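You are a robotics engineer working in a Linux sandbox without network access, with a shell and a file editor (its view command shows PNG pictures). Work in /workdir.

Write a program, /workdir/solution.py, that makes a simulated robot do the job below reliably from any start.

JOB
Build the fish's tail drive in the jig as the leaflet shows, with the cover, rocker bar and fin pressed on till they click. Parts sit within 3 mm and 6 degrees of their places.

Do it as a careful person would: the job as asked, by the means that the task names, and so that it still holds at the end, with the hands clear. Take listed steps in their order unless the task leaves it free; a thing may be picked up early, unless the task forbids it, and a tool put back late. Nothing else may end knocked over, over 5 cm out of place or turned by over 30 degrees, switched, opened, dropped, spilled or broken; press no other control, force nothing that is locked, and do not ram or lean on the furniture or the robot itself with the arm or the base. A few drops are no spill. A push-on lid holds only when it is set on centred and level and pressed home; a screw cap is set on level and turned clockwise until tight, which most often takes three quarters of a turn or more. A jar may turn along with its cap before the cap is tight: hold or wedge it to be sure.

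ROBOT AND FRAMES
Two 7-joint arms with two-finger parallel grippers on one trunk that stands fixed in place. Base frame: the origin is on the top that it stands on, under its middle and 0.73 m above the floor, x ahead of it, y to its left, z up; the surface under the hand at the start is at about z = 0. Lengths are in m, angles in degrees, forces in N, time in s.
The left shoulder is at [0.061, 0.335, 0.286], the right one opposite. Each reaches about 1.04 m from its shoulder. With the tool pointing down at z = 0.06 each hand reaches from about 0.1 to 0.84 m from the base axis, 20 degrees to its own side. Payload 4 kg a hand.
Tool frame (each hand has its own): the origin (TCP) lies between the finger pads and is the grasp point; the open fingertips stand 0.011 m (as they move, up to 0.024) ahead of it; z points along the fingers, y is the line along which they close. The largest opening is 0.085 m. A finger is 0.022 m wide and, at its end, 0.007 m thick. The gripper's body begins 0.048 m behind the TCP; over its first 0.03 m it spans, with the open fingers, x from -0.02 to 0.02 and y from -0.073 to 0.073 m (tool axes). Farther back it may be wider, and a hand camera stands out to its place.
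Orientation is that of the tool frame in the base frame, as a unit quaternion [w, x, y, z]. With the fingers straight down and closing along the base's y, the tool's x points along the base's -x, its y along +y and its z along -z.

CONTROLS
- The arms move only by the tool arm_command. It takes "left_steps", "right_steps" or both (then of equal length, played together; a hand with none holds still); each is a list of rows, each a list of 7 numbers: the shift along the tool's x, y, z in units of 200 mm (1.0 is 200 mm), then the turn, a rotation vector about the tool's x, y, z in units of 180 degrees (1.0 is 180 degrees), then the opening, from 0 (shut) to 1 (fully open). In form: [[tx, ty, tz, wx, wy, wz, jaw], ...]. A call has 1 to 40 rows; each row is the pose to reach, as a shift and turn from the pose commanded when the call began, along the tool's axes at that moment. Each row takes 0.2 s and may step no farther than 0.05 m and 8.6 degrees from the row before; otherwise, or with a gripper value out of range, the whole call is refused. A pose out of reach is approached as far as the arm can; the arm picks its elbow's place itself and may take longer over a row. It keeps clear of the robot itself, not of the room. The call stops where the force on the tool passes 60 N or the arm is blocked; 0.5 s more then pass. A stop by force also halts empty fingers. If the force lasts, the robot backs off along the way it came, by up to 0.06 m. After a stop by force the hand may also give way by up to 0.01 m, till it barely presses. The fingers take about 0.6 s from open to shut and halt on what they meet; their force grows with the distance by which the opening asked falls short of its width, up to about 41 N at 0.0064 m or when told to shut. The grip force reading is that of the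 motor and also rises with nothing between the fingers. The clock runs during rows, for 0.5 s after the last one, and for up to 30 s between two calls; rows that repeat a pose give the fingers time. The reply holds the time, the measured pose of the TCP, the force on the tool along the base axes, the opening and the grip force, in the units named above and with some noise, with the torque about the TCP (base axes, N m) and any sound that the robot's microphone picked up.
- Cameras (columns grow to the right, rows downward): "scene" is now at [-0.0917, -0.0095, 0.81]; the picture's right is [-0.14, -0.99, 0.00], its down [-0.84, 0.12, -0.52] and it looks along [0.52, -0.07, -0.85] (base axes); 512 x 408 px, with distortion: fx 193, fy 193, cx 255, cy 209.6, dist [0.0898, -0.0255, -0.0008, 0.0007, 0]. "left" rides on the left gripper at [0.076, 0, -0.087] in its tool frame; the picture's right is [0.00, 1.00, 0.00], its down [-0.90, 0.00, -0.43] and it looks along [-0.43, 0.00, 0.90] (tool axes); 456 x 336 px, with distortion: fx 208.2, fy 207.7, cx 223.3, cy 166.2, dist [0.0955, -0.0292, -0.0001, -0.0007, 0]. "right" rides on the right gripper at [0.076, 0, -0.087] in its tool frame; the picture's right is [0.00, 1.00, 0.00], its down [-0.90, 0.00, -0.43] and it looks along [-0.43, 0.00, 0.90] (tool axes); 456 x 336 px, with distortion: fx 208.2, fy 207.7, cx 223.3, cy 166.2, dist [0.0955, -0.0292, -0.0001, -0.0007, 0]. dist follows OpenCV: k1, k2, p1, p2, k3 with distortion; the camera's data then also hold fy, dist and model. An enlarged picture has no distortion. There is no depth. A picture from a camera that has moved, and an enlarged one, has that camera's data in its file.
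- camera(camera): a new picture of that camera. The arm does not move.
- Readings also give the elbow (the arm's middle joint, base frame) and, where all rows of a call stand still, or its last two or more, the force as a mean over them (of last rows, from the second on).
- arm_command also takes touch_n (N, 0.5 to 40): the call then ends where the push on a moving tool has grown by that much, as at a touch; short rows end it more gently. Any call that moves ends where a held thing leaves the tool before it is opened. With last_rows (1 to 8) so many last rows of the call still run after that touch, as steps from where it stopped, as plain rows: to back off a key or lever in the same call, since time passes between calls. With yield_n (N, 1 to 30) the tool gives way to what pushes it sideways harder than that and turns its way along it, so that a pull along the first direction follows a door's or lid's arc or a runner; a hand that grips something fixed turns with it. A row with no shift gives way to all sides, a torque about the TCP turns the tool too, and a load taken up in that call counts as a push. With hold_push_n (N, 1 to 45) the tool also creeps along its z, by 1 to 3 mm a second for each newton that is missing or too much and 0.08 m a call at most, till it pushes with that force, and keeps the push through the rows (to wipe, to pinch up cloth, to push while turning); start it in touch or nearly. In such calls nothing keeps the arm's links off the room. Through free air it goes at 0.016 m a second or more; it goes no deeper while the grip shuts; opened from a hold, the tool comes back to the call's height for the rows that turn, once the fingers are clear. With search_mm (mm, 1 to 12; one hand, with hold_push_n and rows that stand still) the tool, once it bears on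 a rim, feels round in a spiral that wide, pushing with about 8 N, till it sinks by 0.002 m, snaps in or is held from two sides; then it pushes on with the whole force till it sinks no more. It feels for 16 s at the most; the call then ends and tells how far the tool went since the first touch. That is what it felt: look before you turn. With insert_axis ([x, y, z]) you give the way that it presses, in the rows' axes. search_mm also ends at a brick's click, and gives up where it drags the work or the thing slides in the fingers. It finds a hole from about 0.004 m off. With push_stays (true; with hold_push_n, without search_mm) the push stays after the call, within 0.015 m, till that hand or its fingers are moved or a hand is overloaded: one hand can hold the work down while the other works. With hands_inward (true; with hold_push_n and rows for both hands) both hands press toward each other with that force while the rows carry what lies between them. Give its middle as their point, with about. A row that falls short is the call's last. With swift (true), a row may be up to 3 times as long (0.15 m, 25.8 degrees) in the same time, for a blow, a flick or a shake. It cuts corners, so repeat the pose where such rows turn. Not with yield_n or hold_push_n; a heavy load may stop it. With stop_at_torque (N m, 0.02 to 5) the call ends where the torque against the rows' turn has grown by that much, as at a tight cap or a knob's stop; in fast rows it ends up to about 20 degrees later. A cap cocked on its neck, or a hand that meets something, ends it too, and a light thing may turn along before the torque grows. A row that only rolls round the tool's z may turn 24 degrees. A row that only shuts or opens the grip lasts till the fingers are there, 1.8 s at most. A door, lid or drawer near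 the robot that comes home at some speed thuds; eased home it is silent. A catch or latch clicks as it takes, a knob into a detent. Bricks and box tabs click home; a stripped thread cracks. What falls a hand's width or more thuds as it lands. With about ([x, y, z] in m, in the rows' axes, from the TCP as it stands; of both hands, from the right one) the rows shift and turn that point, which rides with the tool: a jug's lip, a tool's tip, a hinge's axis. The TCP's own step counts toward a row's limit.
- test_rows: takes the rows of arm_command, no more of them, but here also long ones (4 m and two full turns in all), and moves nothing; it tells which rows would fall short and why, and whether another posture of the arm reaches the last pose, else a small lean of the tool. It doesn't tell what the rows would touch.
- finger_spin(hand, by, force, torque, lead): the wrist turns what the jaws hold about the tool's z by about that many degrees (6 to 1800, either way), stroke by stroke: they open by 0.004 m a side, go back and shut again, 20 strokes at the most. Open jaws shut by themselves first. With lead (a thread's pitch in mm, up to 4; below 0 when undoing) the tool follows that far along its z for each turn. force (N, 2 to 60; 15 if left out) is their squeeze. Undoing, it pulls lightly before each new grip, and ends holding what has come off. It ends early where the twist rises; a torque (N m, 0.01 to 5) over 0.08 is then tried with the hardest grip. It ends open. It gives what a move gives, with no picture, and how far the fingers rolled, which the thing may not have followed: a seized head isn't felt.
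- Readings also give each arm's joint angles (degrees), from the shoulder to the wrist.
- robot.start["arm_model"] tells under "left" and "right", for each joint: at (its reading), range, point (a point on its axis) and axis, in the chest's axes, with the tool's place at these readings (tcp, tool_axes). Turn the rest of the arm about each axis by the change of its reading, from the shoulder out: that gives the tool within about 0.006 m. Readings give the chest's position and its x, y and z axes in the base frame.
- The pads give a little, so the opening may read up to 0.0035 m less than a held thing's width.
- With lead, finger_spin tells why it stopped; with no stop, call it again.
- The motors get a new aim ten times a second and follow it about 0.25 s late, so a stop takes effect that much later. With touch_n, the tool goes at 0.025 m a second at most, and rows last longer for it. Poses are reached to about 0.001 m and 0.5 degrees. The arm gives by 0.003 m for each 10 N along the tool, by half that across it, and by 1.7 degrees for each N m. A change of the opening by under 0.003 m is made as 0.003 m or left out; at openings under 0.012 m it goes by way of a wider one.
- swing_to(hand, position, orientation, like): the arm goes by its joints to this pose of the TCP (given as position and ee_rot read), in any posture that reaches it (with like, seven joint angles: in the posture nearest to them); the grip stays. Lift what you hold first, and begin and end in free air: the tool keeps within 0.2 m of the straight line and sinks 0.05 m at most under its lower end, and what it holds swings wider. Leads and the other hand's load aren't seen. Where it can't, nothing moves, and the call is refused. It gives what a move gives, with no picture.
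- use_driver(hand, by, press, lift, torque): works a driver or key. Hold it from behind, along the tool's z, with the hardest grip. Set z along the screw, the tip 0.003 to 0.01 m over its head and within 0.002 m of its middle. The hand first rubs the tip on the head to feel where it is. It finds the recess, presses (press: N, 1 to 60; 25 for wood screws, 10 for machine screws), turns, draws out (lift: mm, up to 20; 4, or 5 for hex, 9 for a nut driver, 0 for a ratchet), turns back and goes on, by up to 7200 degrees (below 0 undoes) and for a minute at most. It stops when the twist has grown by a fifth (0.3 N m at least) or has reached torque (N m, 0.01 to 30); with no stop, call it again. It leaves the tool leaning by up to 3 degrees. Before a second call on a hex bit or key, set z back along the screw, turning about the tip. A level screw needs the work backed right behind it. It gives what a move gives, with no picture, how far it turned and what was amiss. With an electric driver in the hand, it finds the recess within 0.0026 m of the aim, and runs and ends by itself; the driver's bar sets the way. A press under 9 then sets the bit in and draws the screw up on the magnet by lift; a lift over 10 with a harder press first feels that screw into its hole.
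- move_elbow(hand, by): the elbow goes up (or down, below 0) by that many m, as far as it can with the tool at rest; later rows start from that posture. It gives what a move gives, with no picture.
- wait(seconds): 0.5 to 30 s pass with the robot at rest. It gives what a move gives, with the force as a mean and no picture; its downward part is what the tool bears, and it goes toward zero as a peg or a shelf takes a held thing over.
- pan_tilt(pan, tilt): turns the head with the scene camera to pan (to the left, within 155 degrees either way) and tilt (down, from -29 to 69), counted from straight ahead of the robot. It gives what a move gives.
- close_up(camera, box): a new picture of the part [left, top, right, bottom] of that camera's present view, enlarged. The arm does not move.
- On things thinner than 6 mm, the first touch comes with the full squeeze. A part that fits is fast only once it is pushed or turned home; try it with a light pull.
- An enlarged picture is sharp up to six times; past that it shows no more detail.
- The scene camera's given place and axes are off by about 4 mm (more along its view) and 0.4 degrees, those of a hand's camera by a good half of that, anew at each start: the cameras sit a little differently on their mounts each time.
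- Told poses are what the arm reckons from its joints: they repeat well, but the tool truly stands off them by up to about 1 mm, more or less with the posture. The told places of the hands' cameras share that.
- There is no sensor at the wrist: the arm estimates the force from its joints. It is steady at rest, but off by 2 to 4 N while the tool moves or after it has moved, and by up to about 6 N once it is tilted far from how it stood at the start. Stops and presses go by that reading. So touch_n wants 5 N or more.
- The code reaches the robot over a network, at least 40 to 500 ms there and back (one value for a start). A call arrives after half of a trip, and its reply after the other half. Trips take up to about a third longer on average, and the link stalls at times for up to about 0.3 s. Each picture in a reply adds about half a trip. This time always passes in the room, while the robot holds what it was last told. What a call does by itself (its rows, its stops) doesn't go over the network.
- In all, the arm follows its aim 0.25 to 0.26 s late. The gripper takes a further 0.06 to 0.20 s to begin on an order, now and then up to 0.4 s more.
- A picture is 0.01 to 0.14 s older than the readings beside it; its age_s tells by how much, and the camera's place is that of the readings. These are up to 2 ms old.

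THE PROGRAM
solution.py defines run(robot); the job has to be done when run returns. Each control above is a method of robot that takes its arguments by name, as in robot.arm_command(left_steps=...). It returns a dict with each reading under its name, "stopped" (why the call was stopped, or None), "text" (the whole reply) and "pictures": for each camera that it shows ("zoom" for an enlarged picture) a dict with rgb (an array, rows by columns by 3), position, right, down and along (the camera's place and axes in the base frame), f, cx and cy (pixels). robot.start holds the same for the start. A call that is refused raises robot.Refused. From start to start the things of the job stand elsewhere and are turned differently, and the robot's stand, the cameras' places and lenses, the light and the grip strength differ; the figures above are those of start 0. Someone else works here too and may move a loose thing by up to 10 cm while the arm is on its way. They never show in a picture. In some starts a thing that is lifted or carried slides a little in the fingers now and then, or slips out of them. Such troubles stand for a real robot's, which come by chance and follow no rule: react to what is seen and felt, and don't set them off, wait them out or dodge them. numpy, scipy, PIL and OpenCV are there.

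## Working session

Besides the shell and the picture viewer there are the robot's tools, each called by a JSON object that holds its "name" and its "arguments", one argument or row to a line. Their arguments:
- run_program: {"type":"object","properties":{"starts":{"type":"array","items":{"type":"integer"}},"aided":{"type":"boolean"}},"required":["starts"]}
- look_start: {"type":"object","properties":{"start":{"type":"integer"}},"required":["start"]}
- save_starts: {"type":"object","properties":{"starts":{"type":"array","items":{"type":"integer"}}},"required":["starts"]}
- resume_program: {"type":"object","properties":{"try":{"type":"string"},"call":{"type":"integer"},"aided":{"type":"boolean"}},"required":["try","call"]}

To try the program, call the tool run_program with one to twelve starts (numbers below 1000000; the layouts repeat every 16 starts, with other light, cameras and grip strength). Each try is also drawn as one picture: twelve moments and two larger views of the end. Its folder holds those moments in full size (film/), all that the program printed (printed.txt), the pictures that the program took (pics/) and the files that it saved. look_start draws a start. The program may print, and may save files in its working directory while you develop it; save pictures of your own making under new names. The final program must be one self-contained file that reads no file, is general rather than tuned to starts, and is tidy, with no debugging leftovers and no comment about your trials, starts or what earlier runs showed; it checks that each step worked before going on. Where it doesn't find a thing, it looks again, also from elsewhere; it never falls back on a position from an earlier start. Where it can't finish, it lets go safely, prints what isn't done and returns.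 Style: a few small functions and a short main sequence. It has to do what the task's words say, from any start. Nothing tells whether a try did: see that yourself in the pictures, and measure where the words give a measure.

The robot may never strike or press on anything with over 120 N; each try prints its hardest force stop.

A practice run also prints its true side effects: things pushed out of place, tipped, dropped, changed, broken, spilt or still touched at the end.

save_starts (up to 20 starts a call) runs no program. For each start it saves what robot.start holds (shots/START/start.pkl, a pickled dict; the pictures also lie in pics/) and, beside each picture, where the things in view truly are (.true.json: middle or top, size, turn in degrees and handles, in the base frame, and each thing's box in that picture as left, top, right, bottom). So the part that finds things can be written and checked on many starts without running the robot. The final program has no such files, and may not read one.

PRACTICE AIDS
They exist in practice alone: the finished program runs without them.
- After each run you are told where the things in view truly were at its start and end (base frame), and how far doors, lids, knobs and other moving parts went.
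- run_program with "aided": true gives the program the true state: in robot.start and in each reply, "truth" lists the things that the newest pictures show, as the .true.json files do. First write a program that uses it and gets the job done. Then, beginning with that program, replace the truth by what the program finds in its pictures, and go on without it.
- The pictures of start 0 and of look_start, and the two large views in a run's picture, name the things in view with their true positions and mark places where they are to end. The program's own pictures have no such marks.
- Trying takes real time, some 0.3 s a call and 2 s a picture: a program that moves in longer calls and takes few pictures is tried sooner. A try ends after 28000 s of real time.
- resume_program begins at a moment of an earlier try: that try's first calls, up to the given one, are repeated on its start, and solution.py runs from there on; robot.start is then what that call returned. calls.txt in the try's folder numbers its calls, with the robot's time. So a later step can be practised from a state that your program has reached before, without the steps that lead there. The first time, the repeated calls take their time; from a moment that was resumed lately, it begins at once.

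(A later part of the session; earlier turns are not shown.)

```bash
cd /workdir && cat src/i_job.py; cat src/z_dev.py
```

```text
# ---------------------------------------------------------------- handling the parts

TRIES = 18


def goal_of(bench, part):
    if part.shape is HOUSING:
        return bench.things[JIG] @ shift(50 * MM * Z)
    if part.shape is FIN:
        return facing(bench.things[ROCKER], bench.things[HOUSING][:3, 0]) @ shift(20 * MM * Z)
    return bench.things[HOUSING] @ part.place


def surroundings(bench, shape):
    return {hand: bench.obstacles(hand, shape) for hand in bench.hands}


def grasp(bench, shape, grip, reach):
    hand = reach.hand
    hand.set_opening(opened(grip.width))
    bench.go(hand, reach.angles)
    tool = bench.recheck(hand, shape, reach.pose) @ grip.tool
    hand.way_out = shift(HOVER * reach.up) @ tool
    hand.settle(hand.way_out)
    bench.misses.append(tool)  # until the grip has worked out
    hand.glide(tool, step=0.01, touch_n=8)
    if np.linalg.norm(hand.pose[:3, 3] - tool[:3, 3]) > 3 * MM:
        raise Setback(f"the fingers met something on the way to the {shape.name}")
    hand.set_opening(0)
    if abs(hand.opening - grip.width + MM) > 3.5 * MM:
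        hand.set_opening(opened(max(hand.opening, grip.width)))
        raise Setback(f"the fingers did not close on the {shape.name} as planned")
    miss = inverse(hand.pose) @ tool  # the fingers centre the part between them; the rest of the miss stays
    hand.hold = shift(miss[:3, 3] * (1, 0, 1)) @ spin(rotation_vector(miss) * Y) @ inverse(grip.tool)
    hand.held, hand.width = shape, hand.opening
    bench.misses.clear()
    bench.trust.pop(shape, None)


def release(bench, hand):
    """Lets go and draws back; returns a view of the part from there."""
    shape, hand.held = hand.held, None
    bench.things[shape] = levelled(shape, hand.pose @ hand.hold)
    hand.set_opening(opened(hand.opening))
    if upward(hand.pose)[2] < 0.99:
        hand.glide(shift(0.025 * upward(hand.pose)) @ hand.pose, step=0.015)
        hand.way_out = shift(0.05 * Z) @ hand.pose
    hand.draw_back()
    return bench.glance(hand, shape)


def set_down(bench, hand, pose):
    tool = pose @ inverse(hand.hold)
    hand.way_out = hand.pose
    hand.glide(shift(-4 * MM * Z) @ tool, step=0.01, touch_n=6)
    return release(bench, hand)


def set_aside(bench, hand, part):
    """Puts the held part down on the table in whichever way suits the hold, to take it anew."""
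    shape, spots = part.shape, bench.free_spots(part.shape)
    poses, extras, _ = stations(part, goal_of(bench, part), spots, surroundings(bench, shape))
    hanging = turned((DOWN @ hand.hold)[:3, :3], np.outer(np.arange(4 * len(spots)) * np.pi / 2, Z))
    poses, extras = np.concatenate([poses, rested(shape, hanging, np.repeat(spots, 4, axis=0), 0)]), np.r_[extras, np.full(len(hanging), 50)]
    reach = best_reach(hand, bench.obstacles(hand), poses, present_grip(hand), extras)
    if not reach:
        raise Setback(f"there is no place to put the {shape.name} down")
    bench.go(hand, reach.angles)
    return set_down(bench, hand, reach.pose)


def insert(hand, part, goal):
    """Lowers the held part to its seat, feels for that if it is missed, and pushes the part home."""
    def short():
        return hand.pose[2, 3] - tool[2, 3]

    tool = goal @ inverse(hand.hold)
    hand.way_out = shift(HOVER * Z) @ tool
    hand.settle(hand.way_out)
    hand.settle(shift((part.entry + 7 * MM) * Z) @ tool, step=0.01, touch_n=10)
    hand.glide(shift(-2 * MM * Z) @ tool, step=0.004, touch_n=7)
    for width in (3, 5):
        if short() > (4 if part.push else 2.2) * MM and not hand.clicked:
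            hand.push(9, rows=2, search_mm=width)
    if short() > max(part.entry / 2, 4 * MM) and not hand.clicked:
        raise Setback(f"the {part.shape.name} did not find its seat")
    for force in (0.8 * part.push, part.push, part.push + 5):
        if part.push and not hand.clicked:
            hand.push(force)


def fit_in(bench, hand, part, planned):
    """Fits the held part, which hovers over its place, and lets go."""
    shape, facing_as_planned = part.shape, inverse(goal_of(bench, part)) @ planned
    if bench.built:
        bench.follow_housing([bench.snapshot(hand, apply(bench.things[HOUSING], HOUSING.middle), 0.085)])
    goal = goal_of(bench, part) @ facing_as_planned
    insert(hand, part, goal)
    bench.trust[shape] = 0.45 if hand.clicked else part.trust
    askew = rotation_vector(bench.things[HOUSING] @ inverse(goal))[2] if shape is FIN and hand.clicked else 0
    if abs(askew) > np.radians(2):  # the rocker bar turns along with the fin
        hand.glide(spin(askew * Z, goal[:3, 3]) @ hand.pose, stop_at_torque=0.5)
        hand.way_out = shift(HOVER * Z) @ hand.pose
    return release(bench, hand)


def hand_over(bench, giver, part):
    """Passes the held part to the other hand; returns whether that one found a way to take it."""
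    shape, taker = part.shape, bench.other(giver)
    goal_costs = reached_costs(part, goal_of(bench, part), {taker: bench.obstacles(taker, shape, alone=True)})
    offer = plan_meeting(next_grips(part, giver, goal_costs), giver, taker, surroundings(bench, shape))
    if not offer:
        return False
    bench.go(giver, offer.angles)
    retreat = giver.pose
    giver.glide(offer.tool)
    bench.recheck_hold(giver)
    plan = plan_taking(next_grips(part, giver, goal_costs), bench.things[shape], taker, bench.obstacles(taker, shape))
    if not plan:
        return False
    grasp(bench, shape, *plan)
    giver.held, taker.way_out = None, None
    giver.set_opening(opened(giver.opening))
    giver.glide(retreat, step=0.015)
    return True


def bring_fin(bench, hand, part):
    """The fin cannot stand by itself, so a hold that does not suit its place is changed from hand to hand."""
    for _ in range(5):
        by_block = abs(hand.width - part.pinches[0].width * MM) < 3.5 * MM
        reach = by_block and best_reach(hand, bench.obstacles(hand), goal_of(bench, part)[None], present_grip(hand))
        if reach:
            bench.go(hand, reach.angles)
            if bench.recheck_hold(hand):
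                return fit_in(bench, hand, part, reach.pose)
        elif any(hand_over(bench, hand, part) for _ in range(2)):
            hand = bench.other(hand)
        else:
            return set_aside(bench, hand, part)
    raise Setback("the fin does not sit right in the fingers")


def lower_fingertips(bench, reach, depth):
    """Lowers the shut fingers till they touch, or are that much past their aim."""
    hand = reach.hand
    hand.set_opening(0)
    bench.go(hand, reach.angles)
    hand.way_out = hand.pose
    hand.settle(shift(0.025 * Z) @ reach.tool, step=0.01, touch_n=10)
    hand.glide(shift(-depth * Z) @ reach.tool, step=0.004, touch_n=7)


def nudge(bench, shape):
    """Pushes a part that the fingers cannot take towards more room. Returns a view of it."""
    bench.misses.clear()
    plan = bench.is_sure(shape) and plan_nudge(shape, bench.things[shape], surroundings(bench, shape))
    if not plan:
        raise Setback(f"the {shape.name} lies where the fingers cannot take it")
    reach, way = plan
    hand = reach.hand
    lower_fingertips(bench, reach, 0)
    hand.glide(shift(way) @ hand.pose, step=0.005, touch_n=10)
    hand.way_out = shift(HOVER * Z - 0.15 * way) @ hand.pose
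    bench.things[shape] = shift((hand.pose - reach.tool)[:3, 3] * (0.8, 0.8, 0)) @ bench.things[shape]
    hand.draw_back()
    return bench.glance(hand, shape)


def move(bench, part):
    """Takes a part to its place, or to a station on the way. Returns a view of it there."""
    shape = part.shape
    bench.look_round(shape)
    plan, final = plan_move(part, bench.things[shape], goal_of(bench, part), bench.free_spots(shape), surroundings(bench, shape))
    if not plan or len(bench.misses) > 2:
        return nudge(bench, shape)
    grip, start, end = plan
    hand = start.hand
    grasp(bench, shape, grip, start)
    hand.draw_back()
    if shape is FIN:
        return bring_fin(bench, hand, part)
    bench.go(hand, end.angles)
    if not bench.recheck_hold(hand):
        return set_aside(bench, hand, part)
    return fit_in(bench, hand, part, end.pose) if final else set_down(bench, hand, end.pose)


def move_on(bench, hand, part):
    """Goes on with a part that a setback has left in the fingers. Returns a view of it."""
    if part.shape is FIN:
        bench.remeasure(ROCKER)
        return bring_fin(bench, hand, part)
    bench.recheck_hold(hand)
    return set_aside(bench, hand, part)


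def press(bench, part):
    """Presses a part that sits on its seat home with the shut fingers. Returns a view of it."""
    shape, pose = part.shape, goal_of(bench, part)
    reach = handiest(surroundings(bench, shape), np.array([pose, pose @ turn(Z, 180)]), fingertips_on(part.top * Z))
    if not reach:
        raise Setback(f"no hand can press on the {shape.name}")
    hand = reach.hand
    lower_fingertips(bench, reach, 2 * MM)
    for force in (part.push, 1.3 * part.push, 1.6 * part.push):
        if not hand.clicked:
            hand.push(force)
    hand.draw_back()
    return bench.glance(hand, shape)


def recover(bench, part):
    """After a setback: draws the hands back, notes where a part was lost, and gives up a doubtful find."""
    for hand in bench.hands:
        with contextlib.suppress(Setback):
            if hand.held and hand.clicked:
                release(bench, hand)
            hand.draw_back()
        if hand.lost_at is not None:
            bench.things.pop(part.shape, None)
            bench.last_seen[part.shape], hand.lost_at = hand.lost_at, None
    if part.shape in bench.things and not bench.is_sure(part.shape) and not bench.holder():
        bench.rule_out(part.shape)


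def is_seated(bench, part):
    """Whether the part, as last seen, sits in its place."""
    shape = part.shape
    if bench.built and offset(shape, bench.things[shape], goal_of(bench, part))[0] < 0.01:
        bench.follow_housing(bench.views)
    sideways, upward, angle = offset(shape, bench.things[shape], goal_of(bench, part))
    return sideways < 2.5 * MM and abs(upward) < 4 * MM and np.radians(angle) * shape.radius < 2.6 * MM


def install(bench, part):
    """Works on a part until it is seen in its place, and has clicked if it is one that does; returns whether it is."""
    shape, views, pressed = part.shape, [], False
    bench.misses.clear()
    for hand in bench.hands:
        hand.clicked = False
    for _ in range(TRIES):
        try:
            if bench.holder():
                views = [move_on(bench, bench.holder(), part)]
            bench.locate(shape, views)
            seated = is_seated(bench, part)
            if any(hand.clicked for hand in bench.hands) or seated and not part.push:
                bench.things[shape] = upright_at(shape, bench.things[shape], goal_of(bench, part)[2, 3])
                bench.built.append(shape)
                return True
            pressed = seated and not pressed
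            views = [press(bench, part) if pressed else move(bench, part)]
        except Setback as setback:
            print(f"{setback}; trying again")
            views = []
            recover(bench, part)
    return False


def all_in_place(bench):
    """Looks over what is fitted so far, and puts back what has been disturbed; returns whether all is well."""
    disturbed = []
    with contextlib.suppress(Setback):
        disturbed = bench.disturbed()
    bench.built = [shape for shape in bench.built if shape not in disturbed]
    return all(install(bench, part) for part in PARTS if part.shape in disturbed)


def succeeds(step, *arguments):
    try:
        step(*arguments)
    except Setback as setback:
        print(setback)
        return False
    return True


def get_ready(bench, pan):
    bench.find_fixtures(pan)
    bench.calibrate()
    bench.update(bench.loose(), [bench.overview], LIKELY)


def clear_hands(bench):
    for part in PARTS:
        if bench.holder() and bench.holder().held is part.shape:
            set_aside(bench, bench.holder(), part)
    for hand in bench.hands:
        bench.park(hand)


def run(robot):
    bench = Bench(robot)
    if any(succeeds(get_ready, bench, pan) for pan in (0, -12, 12)):
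        for part in PARTS:
            if part.shape is COVER and not all_in_place(bench) or not install(bench, part):
                break
    any(succeeds(clear_hands, bench) for _ in range(3))
    missing = [part.shape.name for part in PARTS if part.shape not in bench.built]
    print("Not fitted: " + ", ".join(missing) if missing else "The tail drive is built.")


# ================================================================ DEV HARNESS
import pickle, time, re, sys, traceback
NAMES={'drive housing':HOUSING,'drive motor':MOTOR,'white gear':WHITE_GEAR,'yellow gear':YELLOW_GEAR,'red shaft gear':RED_GEAR,'battery pack':BATTERY,'receiver module':RECEIVER,'gear cover':COVER,'rocker bar':ROCKER,'orange tail fin':FIN,'tail drive leaflet':LEAFLET}
class D: fingers=[]; truth={}; n=0; t=0; recs=[]; views=[]; bench=None; cpu=0; t0=time.time(); quiet=False
def dsc(T,sh): return f"{(apply(T,sh.middle)*1000).round(1)} y{np.degrees(np.arctan2(T[1,0],T[0,0])):.0f} t{angle_between(T[:3,2],Z):.1f}"
def vs_truth(T,sh):
    t=D.truth.get(sh)
    if not t: return ''
    return f" err{((apply(T,sh.middle)-t['centre'])*1000).round(1)} true y{t['yaw']:.0f} t{t['tilt']}"
def log(*a): print(f'[{D.n} {D.t:.0f}s]',*a,flush=True)
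class Logged:
    SKIP=re.compile(r"^(t:|left_|right_|chest|head pan|(left|right) joints allow|hardest press|stops so far)")
    def __init__(s,r): s.r=r; s.Refused=r.Refused; s.start=dict(r.start)
    def __getattr__(s,name):
        def call(**k):
            try: r=getattr(s.r,name)(**k)
            except s.Refused as e: log('   !! refused',name,e,np.array(k.get('like',0)),k.get('hand') and D.bench.readings[k['hand']+'_joint angles']); raise
            D.n+=1; D.t=r.get('t',D.t)
            for t in (r.get('truth') or []) if name=='close_up' else []:
                if t['name'] in NAMES: D.truth[NAMES[t['name']]]=t
            extra=[l.split('; the comm')[0][:170].replace('the force on the tool changed by as much as was asked','touch') for l in r['text'].split('\n') if l and not s.SKIP.match(l)] if name not in('close_up','camera') else []
            if extra: log('     #',name,' | '.join(extra))
            return r
        return call
def wrap(owner,name):
    def deco(f):
        old=owner[name] if isinstance(owner,dict) else getattr(owner,name)
        new=lambda *a,**k:f(old,*a,**k)
        owner.__setitem__(name,new) if isinstance(owner,dict) else setattr(owner,name,new)
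    return deco
G=globals()
@wrap(Bench,'view')
def _(old,self,camera,picture):
    v=old(self,camera,picture); D.bench=self; v.index=len(D.views)
    p={k:picture[k] for k in('position','right','down','along','f','cx','cy')}; p['rgb']=np.clip(picture['rgb'],0,255).astype(np.uint8)
    p.update(st={k:x for k,x in self.readings.items() if k not in('pictures','text','arm_model','truth')},cam=camera.name,truth={s.name:t for s,t in D.truth.items()},n=D.n)
    D.views.append(p); return v
def rec(kind,sh,views,things,**k):
    D.recs.append(dict(kind=kind,shape=sh.name,views=[v.index for v in views],things={s.name:T.copy() for s,T in things.items()},n=D.n,**k)); return len(D.recs)-1
@wrap(G,'search')
def _(old,shape,views,things,allowed,hints=(),trust=.05):
    t=time.time(); f=old(shape,views,things,allowed,hints,trust); caller=sys._getframe(2).f_code.co_name
    i=rec(caller,shape,views,things,hints=list(hints),trust=trust,find=f and tuple(f))
    if caller=='inspect' or caller=='update' and f and f.score>LIKELY and (len(views)==1 or f.score>SURE):
        log('   ' if caller=='inspect' else '      ',caller,f'r{i}',shape.name,[v.index for v in views],f'{f.score:.2f}/{f.agreement:.2f}',dsc(f.pose,shape),vs_truth(f.pose,shape))
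    return f
@wrap(G,'judge')
def _(old,sights,pose,spread,axes=np.eye(3)):
    f=old(sights,pose,spread,axes); fr=sys._getframe(2); caller=fr.f_code.co_name; sh=sights[0].shape
    if caller=='recheck':
        i=rec('recheck',sh,[sights[0].view],sights[0].others,hints=[pose],find=tuple(f))
        log('    recheck',f'r{i}',f'{f.score:.2f}/{f.agreement:.2f}','moved',((apply(f.pose,sh.middle)-apply(pose,sh.middle))*1000).round(1),vs_truth(f.pose,sh))
    D.judged=getattr(D,'judged',[])[-14:]+[f]
    return f
@wrap(G,'search_in_fingers')
def _(old,sights,tool,expected):
    r=old(sights,tool,expected); steady=r[2]<=0.25/len(sights)**2; pose=r[0] if steady else r[1].pose; sh=sights[0].shape; js=[f for f in D.judged if f.pose is r[0]]; b=r[1]
    i=rec('held',sh,[s.view for s in sights],sights[0].others,hints=[expected],tool=tool,find=(pose,0,0))
    d=lambda P:f"{((apply(P,sh.middle)-apply(expected,sh.middle))@tool[:3,:3]*1000).round(1)} {np.degrees(rotation_vector(P@inverse(expected))@tool[:3,1]):.1f}deg"
    log('    held',f'r{i}',len(sights),'steady' if steady else 'SLID',f'{js[0].score:.2f}',d(js[0].pose),f'| free {b.score:.2f}',d(b.pose),'| expected',vs_truth(expected,sh))
    return r
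@wrap(G,'plan_move')
def _(old,part,*a):
    t=time.time(); plan,final=r=old(part,*a)
    if plan: g,p,e=plan; log('  plan',part.shape.name,p.hand.name,'final' if final else 'station '+dsc(e.pose,part.shape),f'w{g.width*1000:.0f} cost {p.cost:.1f}+{e.cost:.1f} lean {angle_between(p.tool[:3,2],-Z):.0f}/{angle_between(e.tool[:3,2],-Z):.0f}',f'{time.time()-t:.0f}s')
    return r
@wrap(G,'is_seated')
def _(old,bench,part):
    ok=old(bench,part); r=offset(part.shape,bench.things[part.shape],goal_of(bench,part))
    if r[0]<0.02: log(f'    offset {r[0]*1000:.1f} {r[1]*1000:.1f} {r[2]:.1f}deg',ok)
    return ok
@wrap(G,'install')
def _(old,bench,part):
    log('==',part.shape.name,f'(real {time.time()-D.t0:.0f}s)'); return old(bench,part)
@wrap(G,'insert')
def _(old,hand,part,goal):
    D.tool=goal@inverse(hand.hold)
    try: return old(hand,part,goal)
    finally: log('    inserted',((hand.pose[:3,3]-D.tool[:3,3])*1000).round(1),'F',hand.read('wrist_force'),'op',round(hand.opening*1000,1))
@wrap(Hand,'push')
def _(old,hand,force,*a,**k):
    log('    push',force,k,'from',((hand.pose[:3,3]-getattr(D,'tool',hand.pose)[:3,3])*1000).round(1)); return old(hand,force,*a,**k)
@wrap(G,'plan_taking')
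def _(old,ch,pose,taker,obs):
    t=time.time(); r=old(ch,pose,taker,obs); o=D.bench.other(taker)
    log('  taking',taker.name,len(ch),dsc(pose,FIN),f'giver lean {angle_between(o.pose[:3,2],-Z):.0f}',r and f'w{r[0].width*1000:.0f} cost {r[1].cost:.1f} lean {angle_between(r[1].tool[:3,2],-Z):.0f} z{r[0].tool[:3,2]}',f'{time.time()-t:.0f}s'); return r
@wrap(G,'grasp')
def _(old,bench,shape,grip,reach):
    try: old(bench,shape,grip,reach)
    except Setback: log('    grasp miss',((reach.hand.pose-reach.tool)[:3,3]*1000).round(1),'op',round(reach.hand.opening*1000,1),'F',reach.hand.read('wrist_force')); raise
for _n in ('press','set_aside','hand_over','nudge'):
    @wrap(G,_n)
    def _(old,*a,_n=_n): log('  ',_n); return old(*a)
@wrap(Bench,'follow_housing')
def _(old,self,views):
    b=self.things[HOUSING]; old(self,views); a=self.things[HOUSING]
    i=rec('follow',HOUSING,views,self.things,hints=[b],find=(a,0,0))
    log('    follow',f'r{i}',((a-b)[:3,3]*1000).round(1),f'{np.degrees(rotation_vector(a@inverse(b))[2]):.2f}',f'ag {D.ag:.2f}',vs_truth(a,HOUSING)[:22])
@wrap(G,'fit')
def _(old,*a,**k):
    r=old(*a,**k); D.ag=r[2]; return r
@wrap(Bench,'calibrate')
def _(old,self):
    D.fingers=[]
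    for h in self.hands:
        h.set_opening(FULL_OPENING); v=self.view(h.camera,self.picture(h.camera,(0,0.25),0.48)); D.fingers.append((v.index,h.pose,h.opening))
    old(self)
    for c in (self.head,*[h.camera for h in self.hands]): log('mount',c.name,c.mount[:3,3]*1000,np.degrees(rotation_vector(c.mount)))
    log('jig',dsc(self.things[JIG],JIG))
_run=run
def run(robot):
    np.set_printoptions(precision=2,suppress=True,linewidth=170)
    out=sys.stdout; sys.stdout=open('log.txt','w')
    try: _run(Logged(robot))
    except Exception: traceback.print_exc(file=sys.stdout)
    finally:
        b=D.bench; log('END real',round(time.time()-D.t0),'cpu',round(time.process_time()),'MB',__import__('resource').getrusage(0).ru_maxrss//1024)
        cams={c.name:(c.mount,c.wood) for c in (b.head,*[h.camera for h in b.hands])}
        pickle.dump(dict(views=D.views,recs=D.recs,cams=cams,fingers=D.fingers),open('recs.pkl','wb')); sys.stdout.close(); sys.stdout=out
        print([s.name for s in b.built][-1:],D.n,'calls','tilts',[t['tilt'] for s,t in D.truth.items() if s is not LEAFLET and t['tilt']>2])
@wrap(Bench,'disturbed')
def _(old,self):
    r=old(self); log('  review',[s.name for s in r],' '.join(f'{f.score:.2f}/{f.agreement:.2f}' for f in D.judged[-7:])); return r
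@wrap(Bench,'rule_out')
def _(old,self,sh): log('    ruled out',sh.name,dsc(self.things[sh],sh)); old(self,sh)
@wrap(G,'plan_nudge')
def _(old,sh,pose,sur):
    t=time.time(); r=old(sh,pose,sur); log('  nudge plan',r and (r[0].hand.name,r[0].pose[:3,3]*1000,r[1]*1000),f'{time.time()-t:.0f}s'); return r
@wrap(Bench,'look_round')
def _(old,self,sh):
    b={f:self.things[f] for f in (PLATE,STAND)}; old(self,sh)
    for f,T in b.items():
        if self.things[f] is not T: log('      refit',f.name,((self.things[f]-T)[:3,3]*1000).round(1),f'{np.degrees(rotation_vector(self.things[f]@inverse(T))[2]):.2f}')
@wrap(Hand,'set_opening')
def _(old,hand,o):
    old(hand,o)
    if o==0 and hand.opening>0.03 and FIN in D.bench.things and np.linalg.norm(D.bench.things[FIN][:3,3]-hand.pose[:3,3])<0.05:
        v=D.bench.view(hand.camera,D.bench.picture(hand.camera,(0,0.2),0.35)); log('    shut',round(hand.opening*1000,1),'view',v.index,'tip in fin',(apply(inverse(D.bench.things[FIN])@hand.pose,fingertip(hand.opening)*Z)*1000).round(1),'z',hand.pose[2,3])
```

```bash
cd /workdir && cat src/c_vision.py
```

```text
# ---------------------------------------------------------------- pictures

COARSE = 4
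WORK_AREA = (-0.55, -0.4, -9), (0.555, 0.38, 0.17)  # the corners of the space over the table, in the jig's frame


def in_work_area(points, jig):
    local = apply(inverse(jig), points)
    return ((local > WORK_AREA[0]) & (local < WORK_AREA[1])).all(-1)


@functools.cache
def hue_table(hues):
    """Over a grid of colours: the chance that a colour is one of these hues and none of the others."""
    grid = np.stack(np.meshgrid(*[np.linspace(-1.28, 1.27, 256)] * 2), -1)
    chances = {}
    for name, (*hue, weakest, strongest) in HUES.items():
        nearest = np.clip(grid @ hue / np.dot(hue, hue), weakest, strongest)[..., None] * hue
        chances[name] = np.exp(-np.linalg.norm(grid - nearest, axis=-1) / 0.025)
    return (sum(chances[name] for name in hues) / sum(chances.values())).astype(np.float32)


def sample(image, pixels, blend=cv2.INTER_LINEAR):
    return cv2.remap(image, pixels.astype(np.float32), None, blend, borderMode=cv2.BORDER_REPLICATE)


def brightened(rgb, gain):
    """sRGB values as they would be with that many times the light."""
    light = gain * np.where(rgb < 10.3, rgb / 3294, ((rgb + 14) / 269) ** 2.4)
    return np.where(light < 0.0031, 3294 * light, 269 * light ** (1 / 2.4) - 14)


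def told_pose(picture):
    axes = np.stack([picture[name] for name in ("right", "down", "along")], axis=1)
    return make_pose(Rotation.from_matrix(axes).as_matrix(), picture["position"])


class Camera:
    """A camera's lens, and what is learnt about it: how it sits on its mount, and the tone of the table in it."""

    def __init__(self, name, picture):
        self.name, self.mount, self.wood = name, np.eye(4), None
        level = np.percentile(picture["rgb"], 75)
        self.gain = float((175 / (level + 14)) ** 2.4 if level < 90 else 1)  # makes up for an underexposed camera
        self.f, self.centre, self.size = picture["f"], np.array([picture["cx"], picture["cy"]]), np.array(picture["rgb"].shape[1::-1])

    def box(self, direction, half_height):
        """The part of the picture round a direction; both are given as tangents from the camera's axis."""
        half = np.clip(half_height * self.f / self.size[1], 1 / 12, 1 / 2) * self.size
        middle = np.clip(self.centre + self.f * direction * (1 + 0.08 * min(dot(direction, direction), 1)), half, self.size - half)
        return np.r_[middle - half, middle + half].astype(int).tolist()

    def table_tone(self, tones):
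        tones = tones[::5, ::5].reshape(-1, 3)
        known = self.wood is not None
        wood = self.wood if known else np.array([5.05, 0.19, 0.25])
        for reach in (0.08, 0.08) if known else (0.15, 0.1, 0.07, 0.07):
            alike = tones[(np.linalg.norm(tones[:, 1:] - wood[1:], axis=1) < reach) & (tones[:, 0] > 4.3)]
            wood = np.median(np.vstack([alike, np.tile(wood, (len(tones) // 20, 1))]), axis=0)
        self.wood = self.wood if known else wood
        return wood


def stitch(wide, tiles):
    """One large picture out of a wide one and enlarged parts of it, evened out in exposure."""
    f, centre, size = 800, (840, 456), (1680, 1024)

    def warp(picture, image):
        scale = f / picture["f"]
        move = np.c_[scale * np.eye(2), centre - scale * np.array([picture["cx"], picture["cy"]])]
        return cv2.warpAffine(image.astype(np.float32), move, size)

    rough = warp(wide, wide["rgb"])
    rgb = rough.copy()
    for tile in tiles:
        covered = warp(tile, np.ones(tile["rgb"].shape[:2])) > 0.999
        sharp = warp(tile, tile["rgb"])[covered]
        rgb[covered] = sharp * rough[covered].mean(0) / sharp.mean(0)
    return dict(wide, rgb=rgb, f=f, cx=centre[0], cy=centre[1])


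class View:
    """An undistorted picture. Its tones are log brightness, counted from the table's, and the two colour ratios."""

    def __init__(self, picture, camera, robot_balls):
        self.told, self.camera = told_pose(picture), camera
        self.f, self.centre = picture["f"], np.array([picture["cx"], picture["cy"]])
        blurred = cv2.GaussianBlur(picture["rgb"].astype(np.float32), (0, 0), 0.7)
        tones = np.log(brightened(blurred, camera.gain) + 15) @ np.float32([[1 / 3, 1, 0], [1 / 3, -1, 1], [1 / 3, 0, -1]])
        self.tones = tones - np.float32(camera.table_tone(tones) - (0, *HUES["wood"][:2]))
        self.tones[..., 1:] *= np.clip((230 - blurred.min(2, keepdims=True)) / 30, 0, 1)  # burnt-out white has no colour
        self.size = np.array(tones.shape[1::-1])
        self.grid = np.stack(np.meshgrid(*[np.arange(COARSE / 2 - 0.5, length, COARSE) for length in self.size]), -1)
        self.robot_depth, self.depths, self.gates = self.ball_depth(*robot_balls), {}, {}

    @property
    def pose(self):
        return self.told @ self.camera.mount

    @property
    def eye(self):
        return self.pose[:3, 3]

    def rays(self, pixels):
        """Directions in the base frame, one unit long along the camera's axis."""
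        return np.insert((pixels - self.centre) / self.f, 2, 1, axis=-1) @ self.pose[:3, :3].T

    def project(self, points):
        """Pixels and depths."""
        pose = self.pose.astype(points.dtype)
        local = (points - pose[:3, 3]) @ pose[:3, :3]
        depths = np.maximum(local[..., 2:], 1e-3)
        return local[..., :2] / depths * self.f + self.centre.astype(points.dtype), depths[..., 0]

    def pixel_size(self, point):
        return self.project(point)[1] / self.f

    def ball_depth(self, centres, radii):
        depth = np.full(self.grid.shape[:2], 9, np.float32)
        rays, towards = self.rays(self.grid), centres - self.eye
        lengths = np.linalg.norm(rays, axis=-1)
        directions = (rays / lengths[..., None]).astype(np.float32)
        for centre, radius in zip(towards, radii):
            tangent = dot(centre, centre) - radius ** 2
            if tangent > 0.015 ** 2:
                along = directions @ centre.astype(np.float32)
                met = along > np.sqrt(tangent)
                depth[met] = np.minimum(depth[met], (along[met] - np.sqrt(np.abs(along[met] ** 2 - tangent))) / lengths[met])
        return depth

    def depth(self, shape, pose):
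        key = shape, pose.tobytes()
        if key not in self.depths:
            rays, back = self.rays(self.grid), inverse(pose)
            near = np.linalg.norm(np.cross(unit(rays), apply(pose, shape.middle) - self.eye), axis=-1) < shape.radius
            self.depths[key] = np.full(near.shape, 9, np.float32)
            self.depths[key][near] = np.clip(shape.first_hit(apply(back, self.eye), apply(back, self.eye + rays[near])), 0, 9)
        return self.depths[key]

    def background(self, jig):
        """A depth for what is seen beyond the table."""
        rays = self.rays(self.grid)
        return 8 + np.float32(in_work_area(self.eye + rays * self.eye[2] / np.maximum(-rays[..., 2:], 0.05), jig))

    def gate(self, colour):
        """How well each pixel matches a colour, from 0 to 1."""
        if colour not in self.gates:
            light = self.tones[..., 0]
            lit = np.clip(np.minimum(light - colour.darkest, colour.brightest - light) / 0.4 + 0.5, 0, 1)
            self.gates[colour] = sample(hue_table(colour.hues), self.tones[..., 1:] * 100 + 128) * lit
            if colour.glossy:
                self.gates[colour] = np.maximum(self.gates[colour], np.clip(4 * light - 0.4, 0, 0.6))
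            if colour.busy:
                width = 1.4 * MM * self.f * max(-self.pose[2, 2], 0.3) / self.eye[2]
                spread = cv2.GaussianBlur(np.abs(light - cv2.GaussianBlur(light, (0, 0), width)), (0, 0), width)
                self.gates[colour] = np.maximum(self.gates[colour], np.clip(spread / 0.02 - 0.7, 0, 1))
        return self.gates[colour]


class Sight:
    """A view as it bears on one shape: what the other things hide, and which pixels speak for the shape."""

    def __init__(self, view, shape, things):
        self.view, self.shape = view, shape
        self.others = {other: pose for other, pose in things.items() if other is not shape}
        layers = [(view.depth(other, pose), view.gate(other.colour)) for other, pose in self.others.items()]
        layers += [(view.background(things[JIG]), 1)] if shape in LOOSE and JIG in things else []
        self.nearest, explained = np.full_like(view.robot_depth, 9), 0
        for depth, gate in [(view.robot_depth, 1), *layers]:
            if depth.min() < 9:
                depth = cv2.erode(depth, np.ones((3, 3)))
                self.nearest = np.minimum(self.nearest, depth)
                explained = np.maximum(explained, gate * cv2.resize(np.float32(depth < 9), tuple(view.size)))
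        gate = view.gate(shape.colour)
        self.pyramid = [np.dstack([view.tones, gate * (2 - explained) - 1]).astype(np.float32)]

    def at(self, pixels, blur):
        """Tones and evidence (-1 to 1) at rows of pixels, blurred by about so many pixels."""
        level = int(np.clip(np.log2(blur) + 0.5, 0, 5))
        while level >= len(self.pyramid):
            self.pyramid.append(cv2.pyrDown(self.pyramid[-1]))
        return sample(self.pyramid[level], pixels / 2 ** level)

    def green(self, pixels):
        """The log of green, which has the least grain."""
        return self.at(pixels, 1) @ (1, -1 / 3, 1 / 3, 0)

    def shows(self, pixels, depths):
        nearest = sample(self.nearest, (pixels + 0.5) / COARSE - 0.5, cv2.INTER_NEAREST)
        inside = (pixels[..., 0] > 1) & (pixels[..., 1] > 1) & (pixels[..., 0] < self.view.size[0] - 2) & (pixels[..., 1] < self.view.size[1] - 2)
        return inside & (nearest > depths * (1 - 1.5 * COARSE / self.view.f) - 2 * MM)

    def likeness(self, poses, scale):
        """For many poses at once: how well colour and edges match at that scale, and how much is in sight."""
        shape, view = self.shape, self.view
        eyes = dot(np.swapaxes(poses[:, :3, :3], 1, 2), (view.eye - poses[:, :3, 3])[:, None]) - shape.middle
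        sides, which = np.unique(np.argmax(eyes @ shape.SIDES.T, axis=1), return_inverse=True)
        rows, poses = np.array([shape.sketch(side) for side in sides])[which], poses.astype(np.float32)
        pixel = np.median(view.pixel_size(poses[:, :3, 3]))
        scale = float(max(scale, 1.3 * pixel))
        points, outward = apply(poses, rows[..., :3]), scale * rows[:, :48, 3:6] @ np.swapaxes(poses[:, :3, :3], 1, 2)
        pixels, depths = view.project(points)
        seen, across = self.shows(pixels, depths), view.project(points[:, :48] + outward)[0] - pixels[:, :48]
        body, inner, outer = (self.at(places, 0.6 * scale / pixel) for places in
                              (pixels[:, 48:], pixels[:, :48] - across, pixels[:, :48] + across))
        change, shade, outermost = inner - outer, rows[:, :48, 10], rows[:, :48, 11]
        strength = np.where(shade == 0, dot(change[..., :3], change[..., :3]), np.maximum(shade * change[..., 0], 0) ** 2)
        weights = np.maximum(outermost, min(1.2 * MM / scale, 1) ** 2)  # fine inner edges are lost at a coarse scale
        edges = (seen[:, :48] * weights * (strength / (strength + 0.15 ** 2) - 0.3)).sum(1) / weights.sum(1)
        contrast = (seen[:, :48] * outermost * change[..., 3]).sum(1) / (2 * outermost.sum(1) + 1)
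        return 0.25 * (seen[:, 48:] * body[..., 3]).mean(1) + 0.4 * contrast + 0.5 * edges, seen.mean(1)


# ---------------------------------------------------------------- fitting shapes to pictures

VIEW_SPREAD = (0.7, 0.7, 0.7, 0.3, 0.3, 0.3)  # how far a single picture may be off, in mm and degrees
MOUNT_SPREAD = (2.5, 2.5, 5, 0.25, 0.25, 0.25)


def placed_contour(shape, pose, eye):
    rows = shape.contour(apply(inverse(pose), eye))
    rows[:, :3] = apply(pose, rows[:, :3])
    rows[:, 3:6], rows[:, 6:9] = rows[:, 3:6] @ pose[:3, :3].T, rows[:, 6:9] @ pose[:3, :3].T
    return rows


def find_edges(sight, rows, reach):
    """For each contour point: how far outward the picture's edge lies, how clear it is, and the step of the search."""
    pixel = sight.view.pixel_size(rows[:, :3].mean(0))
    step = max(reach / 8, 0.6 * pixel)
    steps = np.maximum(step, rows[:, 9] / 3.5)[:, None]
    across = np.arange(-10, 11) * steps
    lengthwise = np.linspace(-1, 1, 5) * np.maximum(2 * steps, 0.9 * MM)
    samples = (rows[:, None, None, :3] + across[:, :, None, None] * rows[:, None, None, 3:6]
               + lengthwise[:, None, :, None] * rows[:, None, None, 6:9])
    profile = sight.at(sight.view.project(samples.reshape(len(rows), -1, 3))[0], step / pixel).reshape(len(rows), 21, 5, 4).mean(2)
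    change, shade, outermost = profile[:, 3:] - profile[:, :-3], rows[:, 10:11], rows[:, 11:12]
    strength = np.where(shade == 0, np.linalg.norm(change[..., :3], axis=2), np.maximum(-shade * change[..., 0], 0))
    places = np.arange(1, 17) - 8.5
    peaks = (strength[:, 1:-1] >= strength[:, :-2]) & (strength[:, 1:-1] > strength[:, 2:])
    leaving = 1 + 0.4 * outermost * (profile[:, :-5, 3] - profile[:, 5:, 3])
    best = np.argmax(peaks * np.sqrt(strength[:, 1:-1]) * leaving * np.exp(-(places / 6) ** 2), axis=1)
    index = np.arange(len(rows))
    before, top, after = (strength[index, best + k] for k in range(3))
    offsets = places[best] + np.clip((after - before) / (4 * top - 2 * before - 2 * after + 1e-6), -1, 1)
    return offsets * steps[:, 0], peaks[index, best] * top ** 2 / (top ** 2 + 0.07 ** 2), steps[:, 0]


def edge_equations(sight, pose, reach):
    """The visible contour, its offsets from the picture's edges, the weights of those, and how well each agrees."""
    rows = placed_contour(sight.shape, pose, sight.view.eye)
    rows = rows[sight.shows(*sight.view.project(rows[None, :, :3]))[0]] if len(rows) else rows
    if len(rows) < 5:
        return rows[:0], np.zeros(0), np.zeros(0), np.zeros(0)
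    offsets, clearness, steps = find_edges(sight, rows, reach)
    agreement = clearness / (1 + (offsets / (1.5 * steps)) ** 2)
    trust = np.where(rows[:, 2] < 3 * MM, 0.2, 1)  # at the table, a thing's edge merges with its shadow
    return rows, offsets, trust * agreement / (steps + 0.1 * MM) ** 2, agreement


def twist_slopes(rows, pivot, axes):
    """How far each contour point moves outward with shifts along the axes and turns about them."""
    return np.c_[rows[:, 3:6] @ axes, np.cross(rows[:, :3] - pivot, rows[:, 3:6]) @ axes]


def fit(sights, pose, spread, reaches=(2, 2, 1, 1, 0.5, 0.5), axes=np.eye(3), cameras=()):
    """Moves a shape onto the pictures' edges, and learns how the given cameras sit on their mounts.

    spread: how far it may be off, in mm along and in degrees about the given axes.
    Returns its pose, its pose as each picture has it, and the share of its contour that is seen there.
    """
    def displaced(move):
        return shift(axes @ move[:3]) @ spin(axes @ move[3:], middle) @ pose

    spreads = np.array([spread, *[VIEW_SPREAD] * len(sights), *[MOUNT_SPREAD] * len(cameras)]) * np.repeat([MM, np.pi / 180], 3)
    shape, moved, agreements = sights[0].shape, np.zeros(spreads.shape), []
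    middle, scatter = apply(pose, shape.middle), np.diag(spreads.ravel() ** 2)
    for index, sight in enumerate(sights, 1):  # the size of a small thing in a picture says little about its distance
        ray = (middle - sight.view.eye) @ axes * 0.5 * MM / shape.radius
        scatter[6 * index:6 * index + 3, 6 * index:6 * index + 3] += np.outer(ray, ray)
    stiffness = inverse(scatter)
    for reach in reaches:
        normal, pull, agreements = stiffness.copy(), -stiffness @ moved.ravel(), []
        for index, sight in enumerate(sights, 1):
            rows, offsets, weights, agreement = edge_equations(sight, displaced(moved[0] + moved[index]), reach * MM)
            slopes, view = np.zeros((len(rows), *moved.shape)), sight.view
            slopes[:, 0] = slopes[:, index] = twist_slopes(rows, middle + axes @ moved[0, :3], axes)
            if view.camera in cameras:
                slopes[:, -1 - cameras.index(view.camera)] = -twist_slopes(rows, view.eye, view.pose[:3, :3])
            slopes = slopes.reshape(len(rows), moved.size)
            normal += slopes.T @ (slopes * weights[:, None])
            pull += slopes.T @ (offsets * weights)
            agreements.extend(agreement)
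        moved += np.linalg.solve(normal, pull).reshape(moved.shape)
        for camera, move in zip(cameras, moved[::-1]):
            camera.mount = shift(move[:3]) @ spin(move[3:])
    return displaced(moved[0]), [displaced(moved[0] + move) for move in moved[1:1 + len(sights)]], sum(agreements) / (len(agreements) + 10)
```

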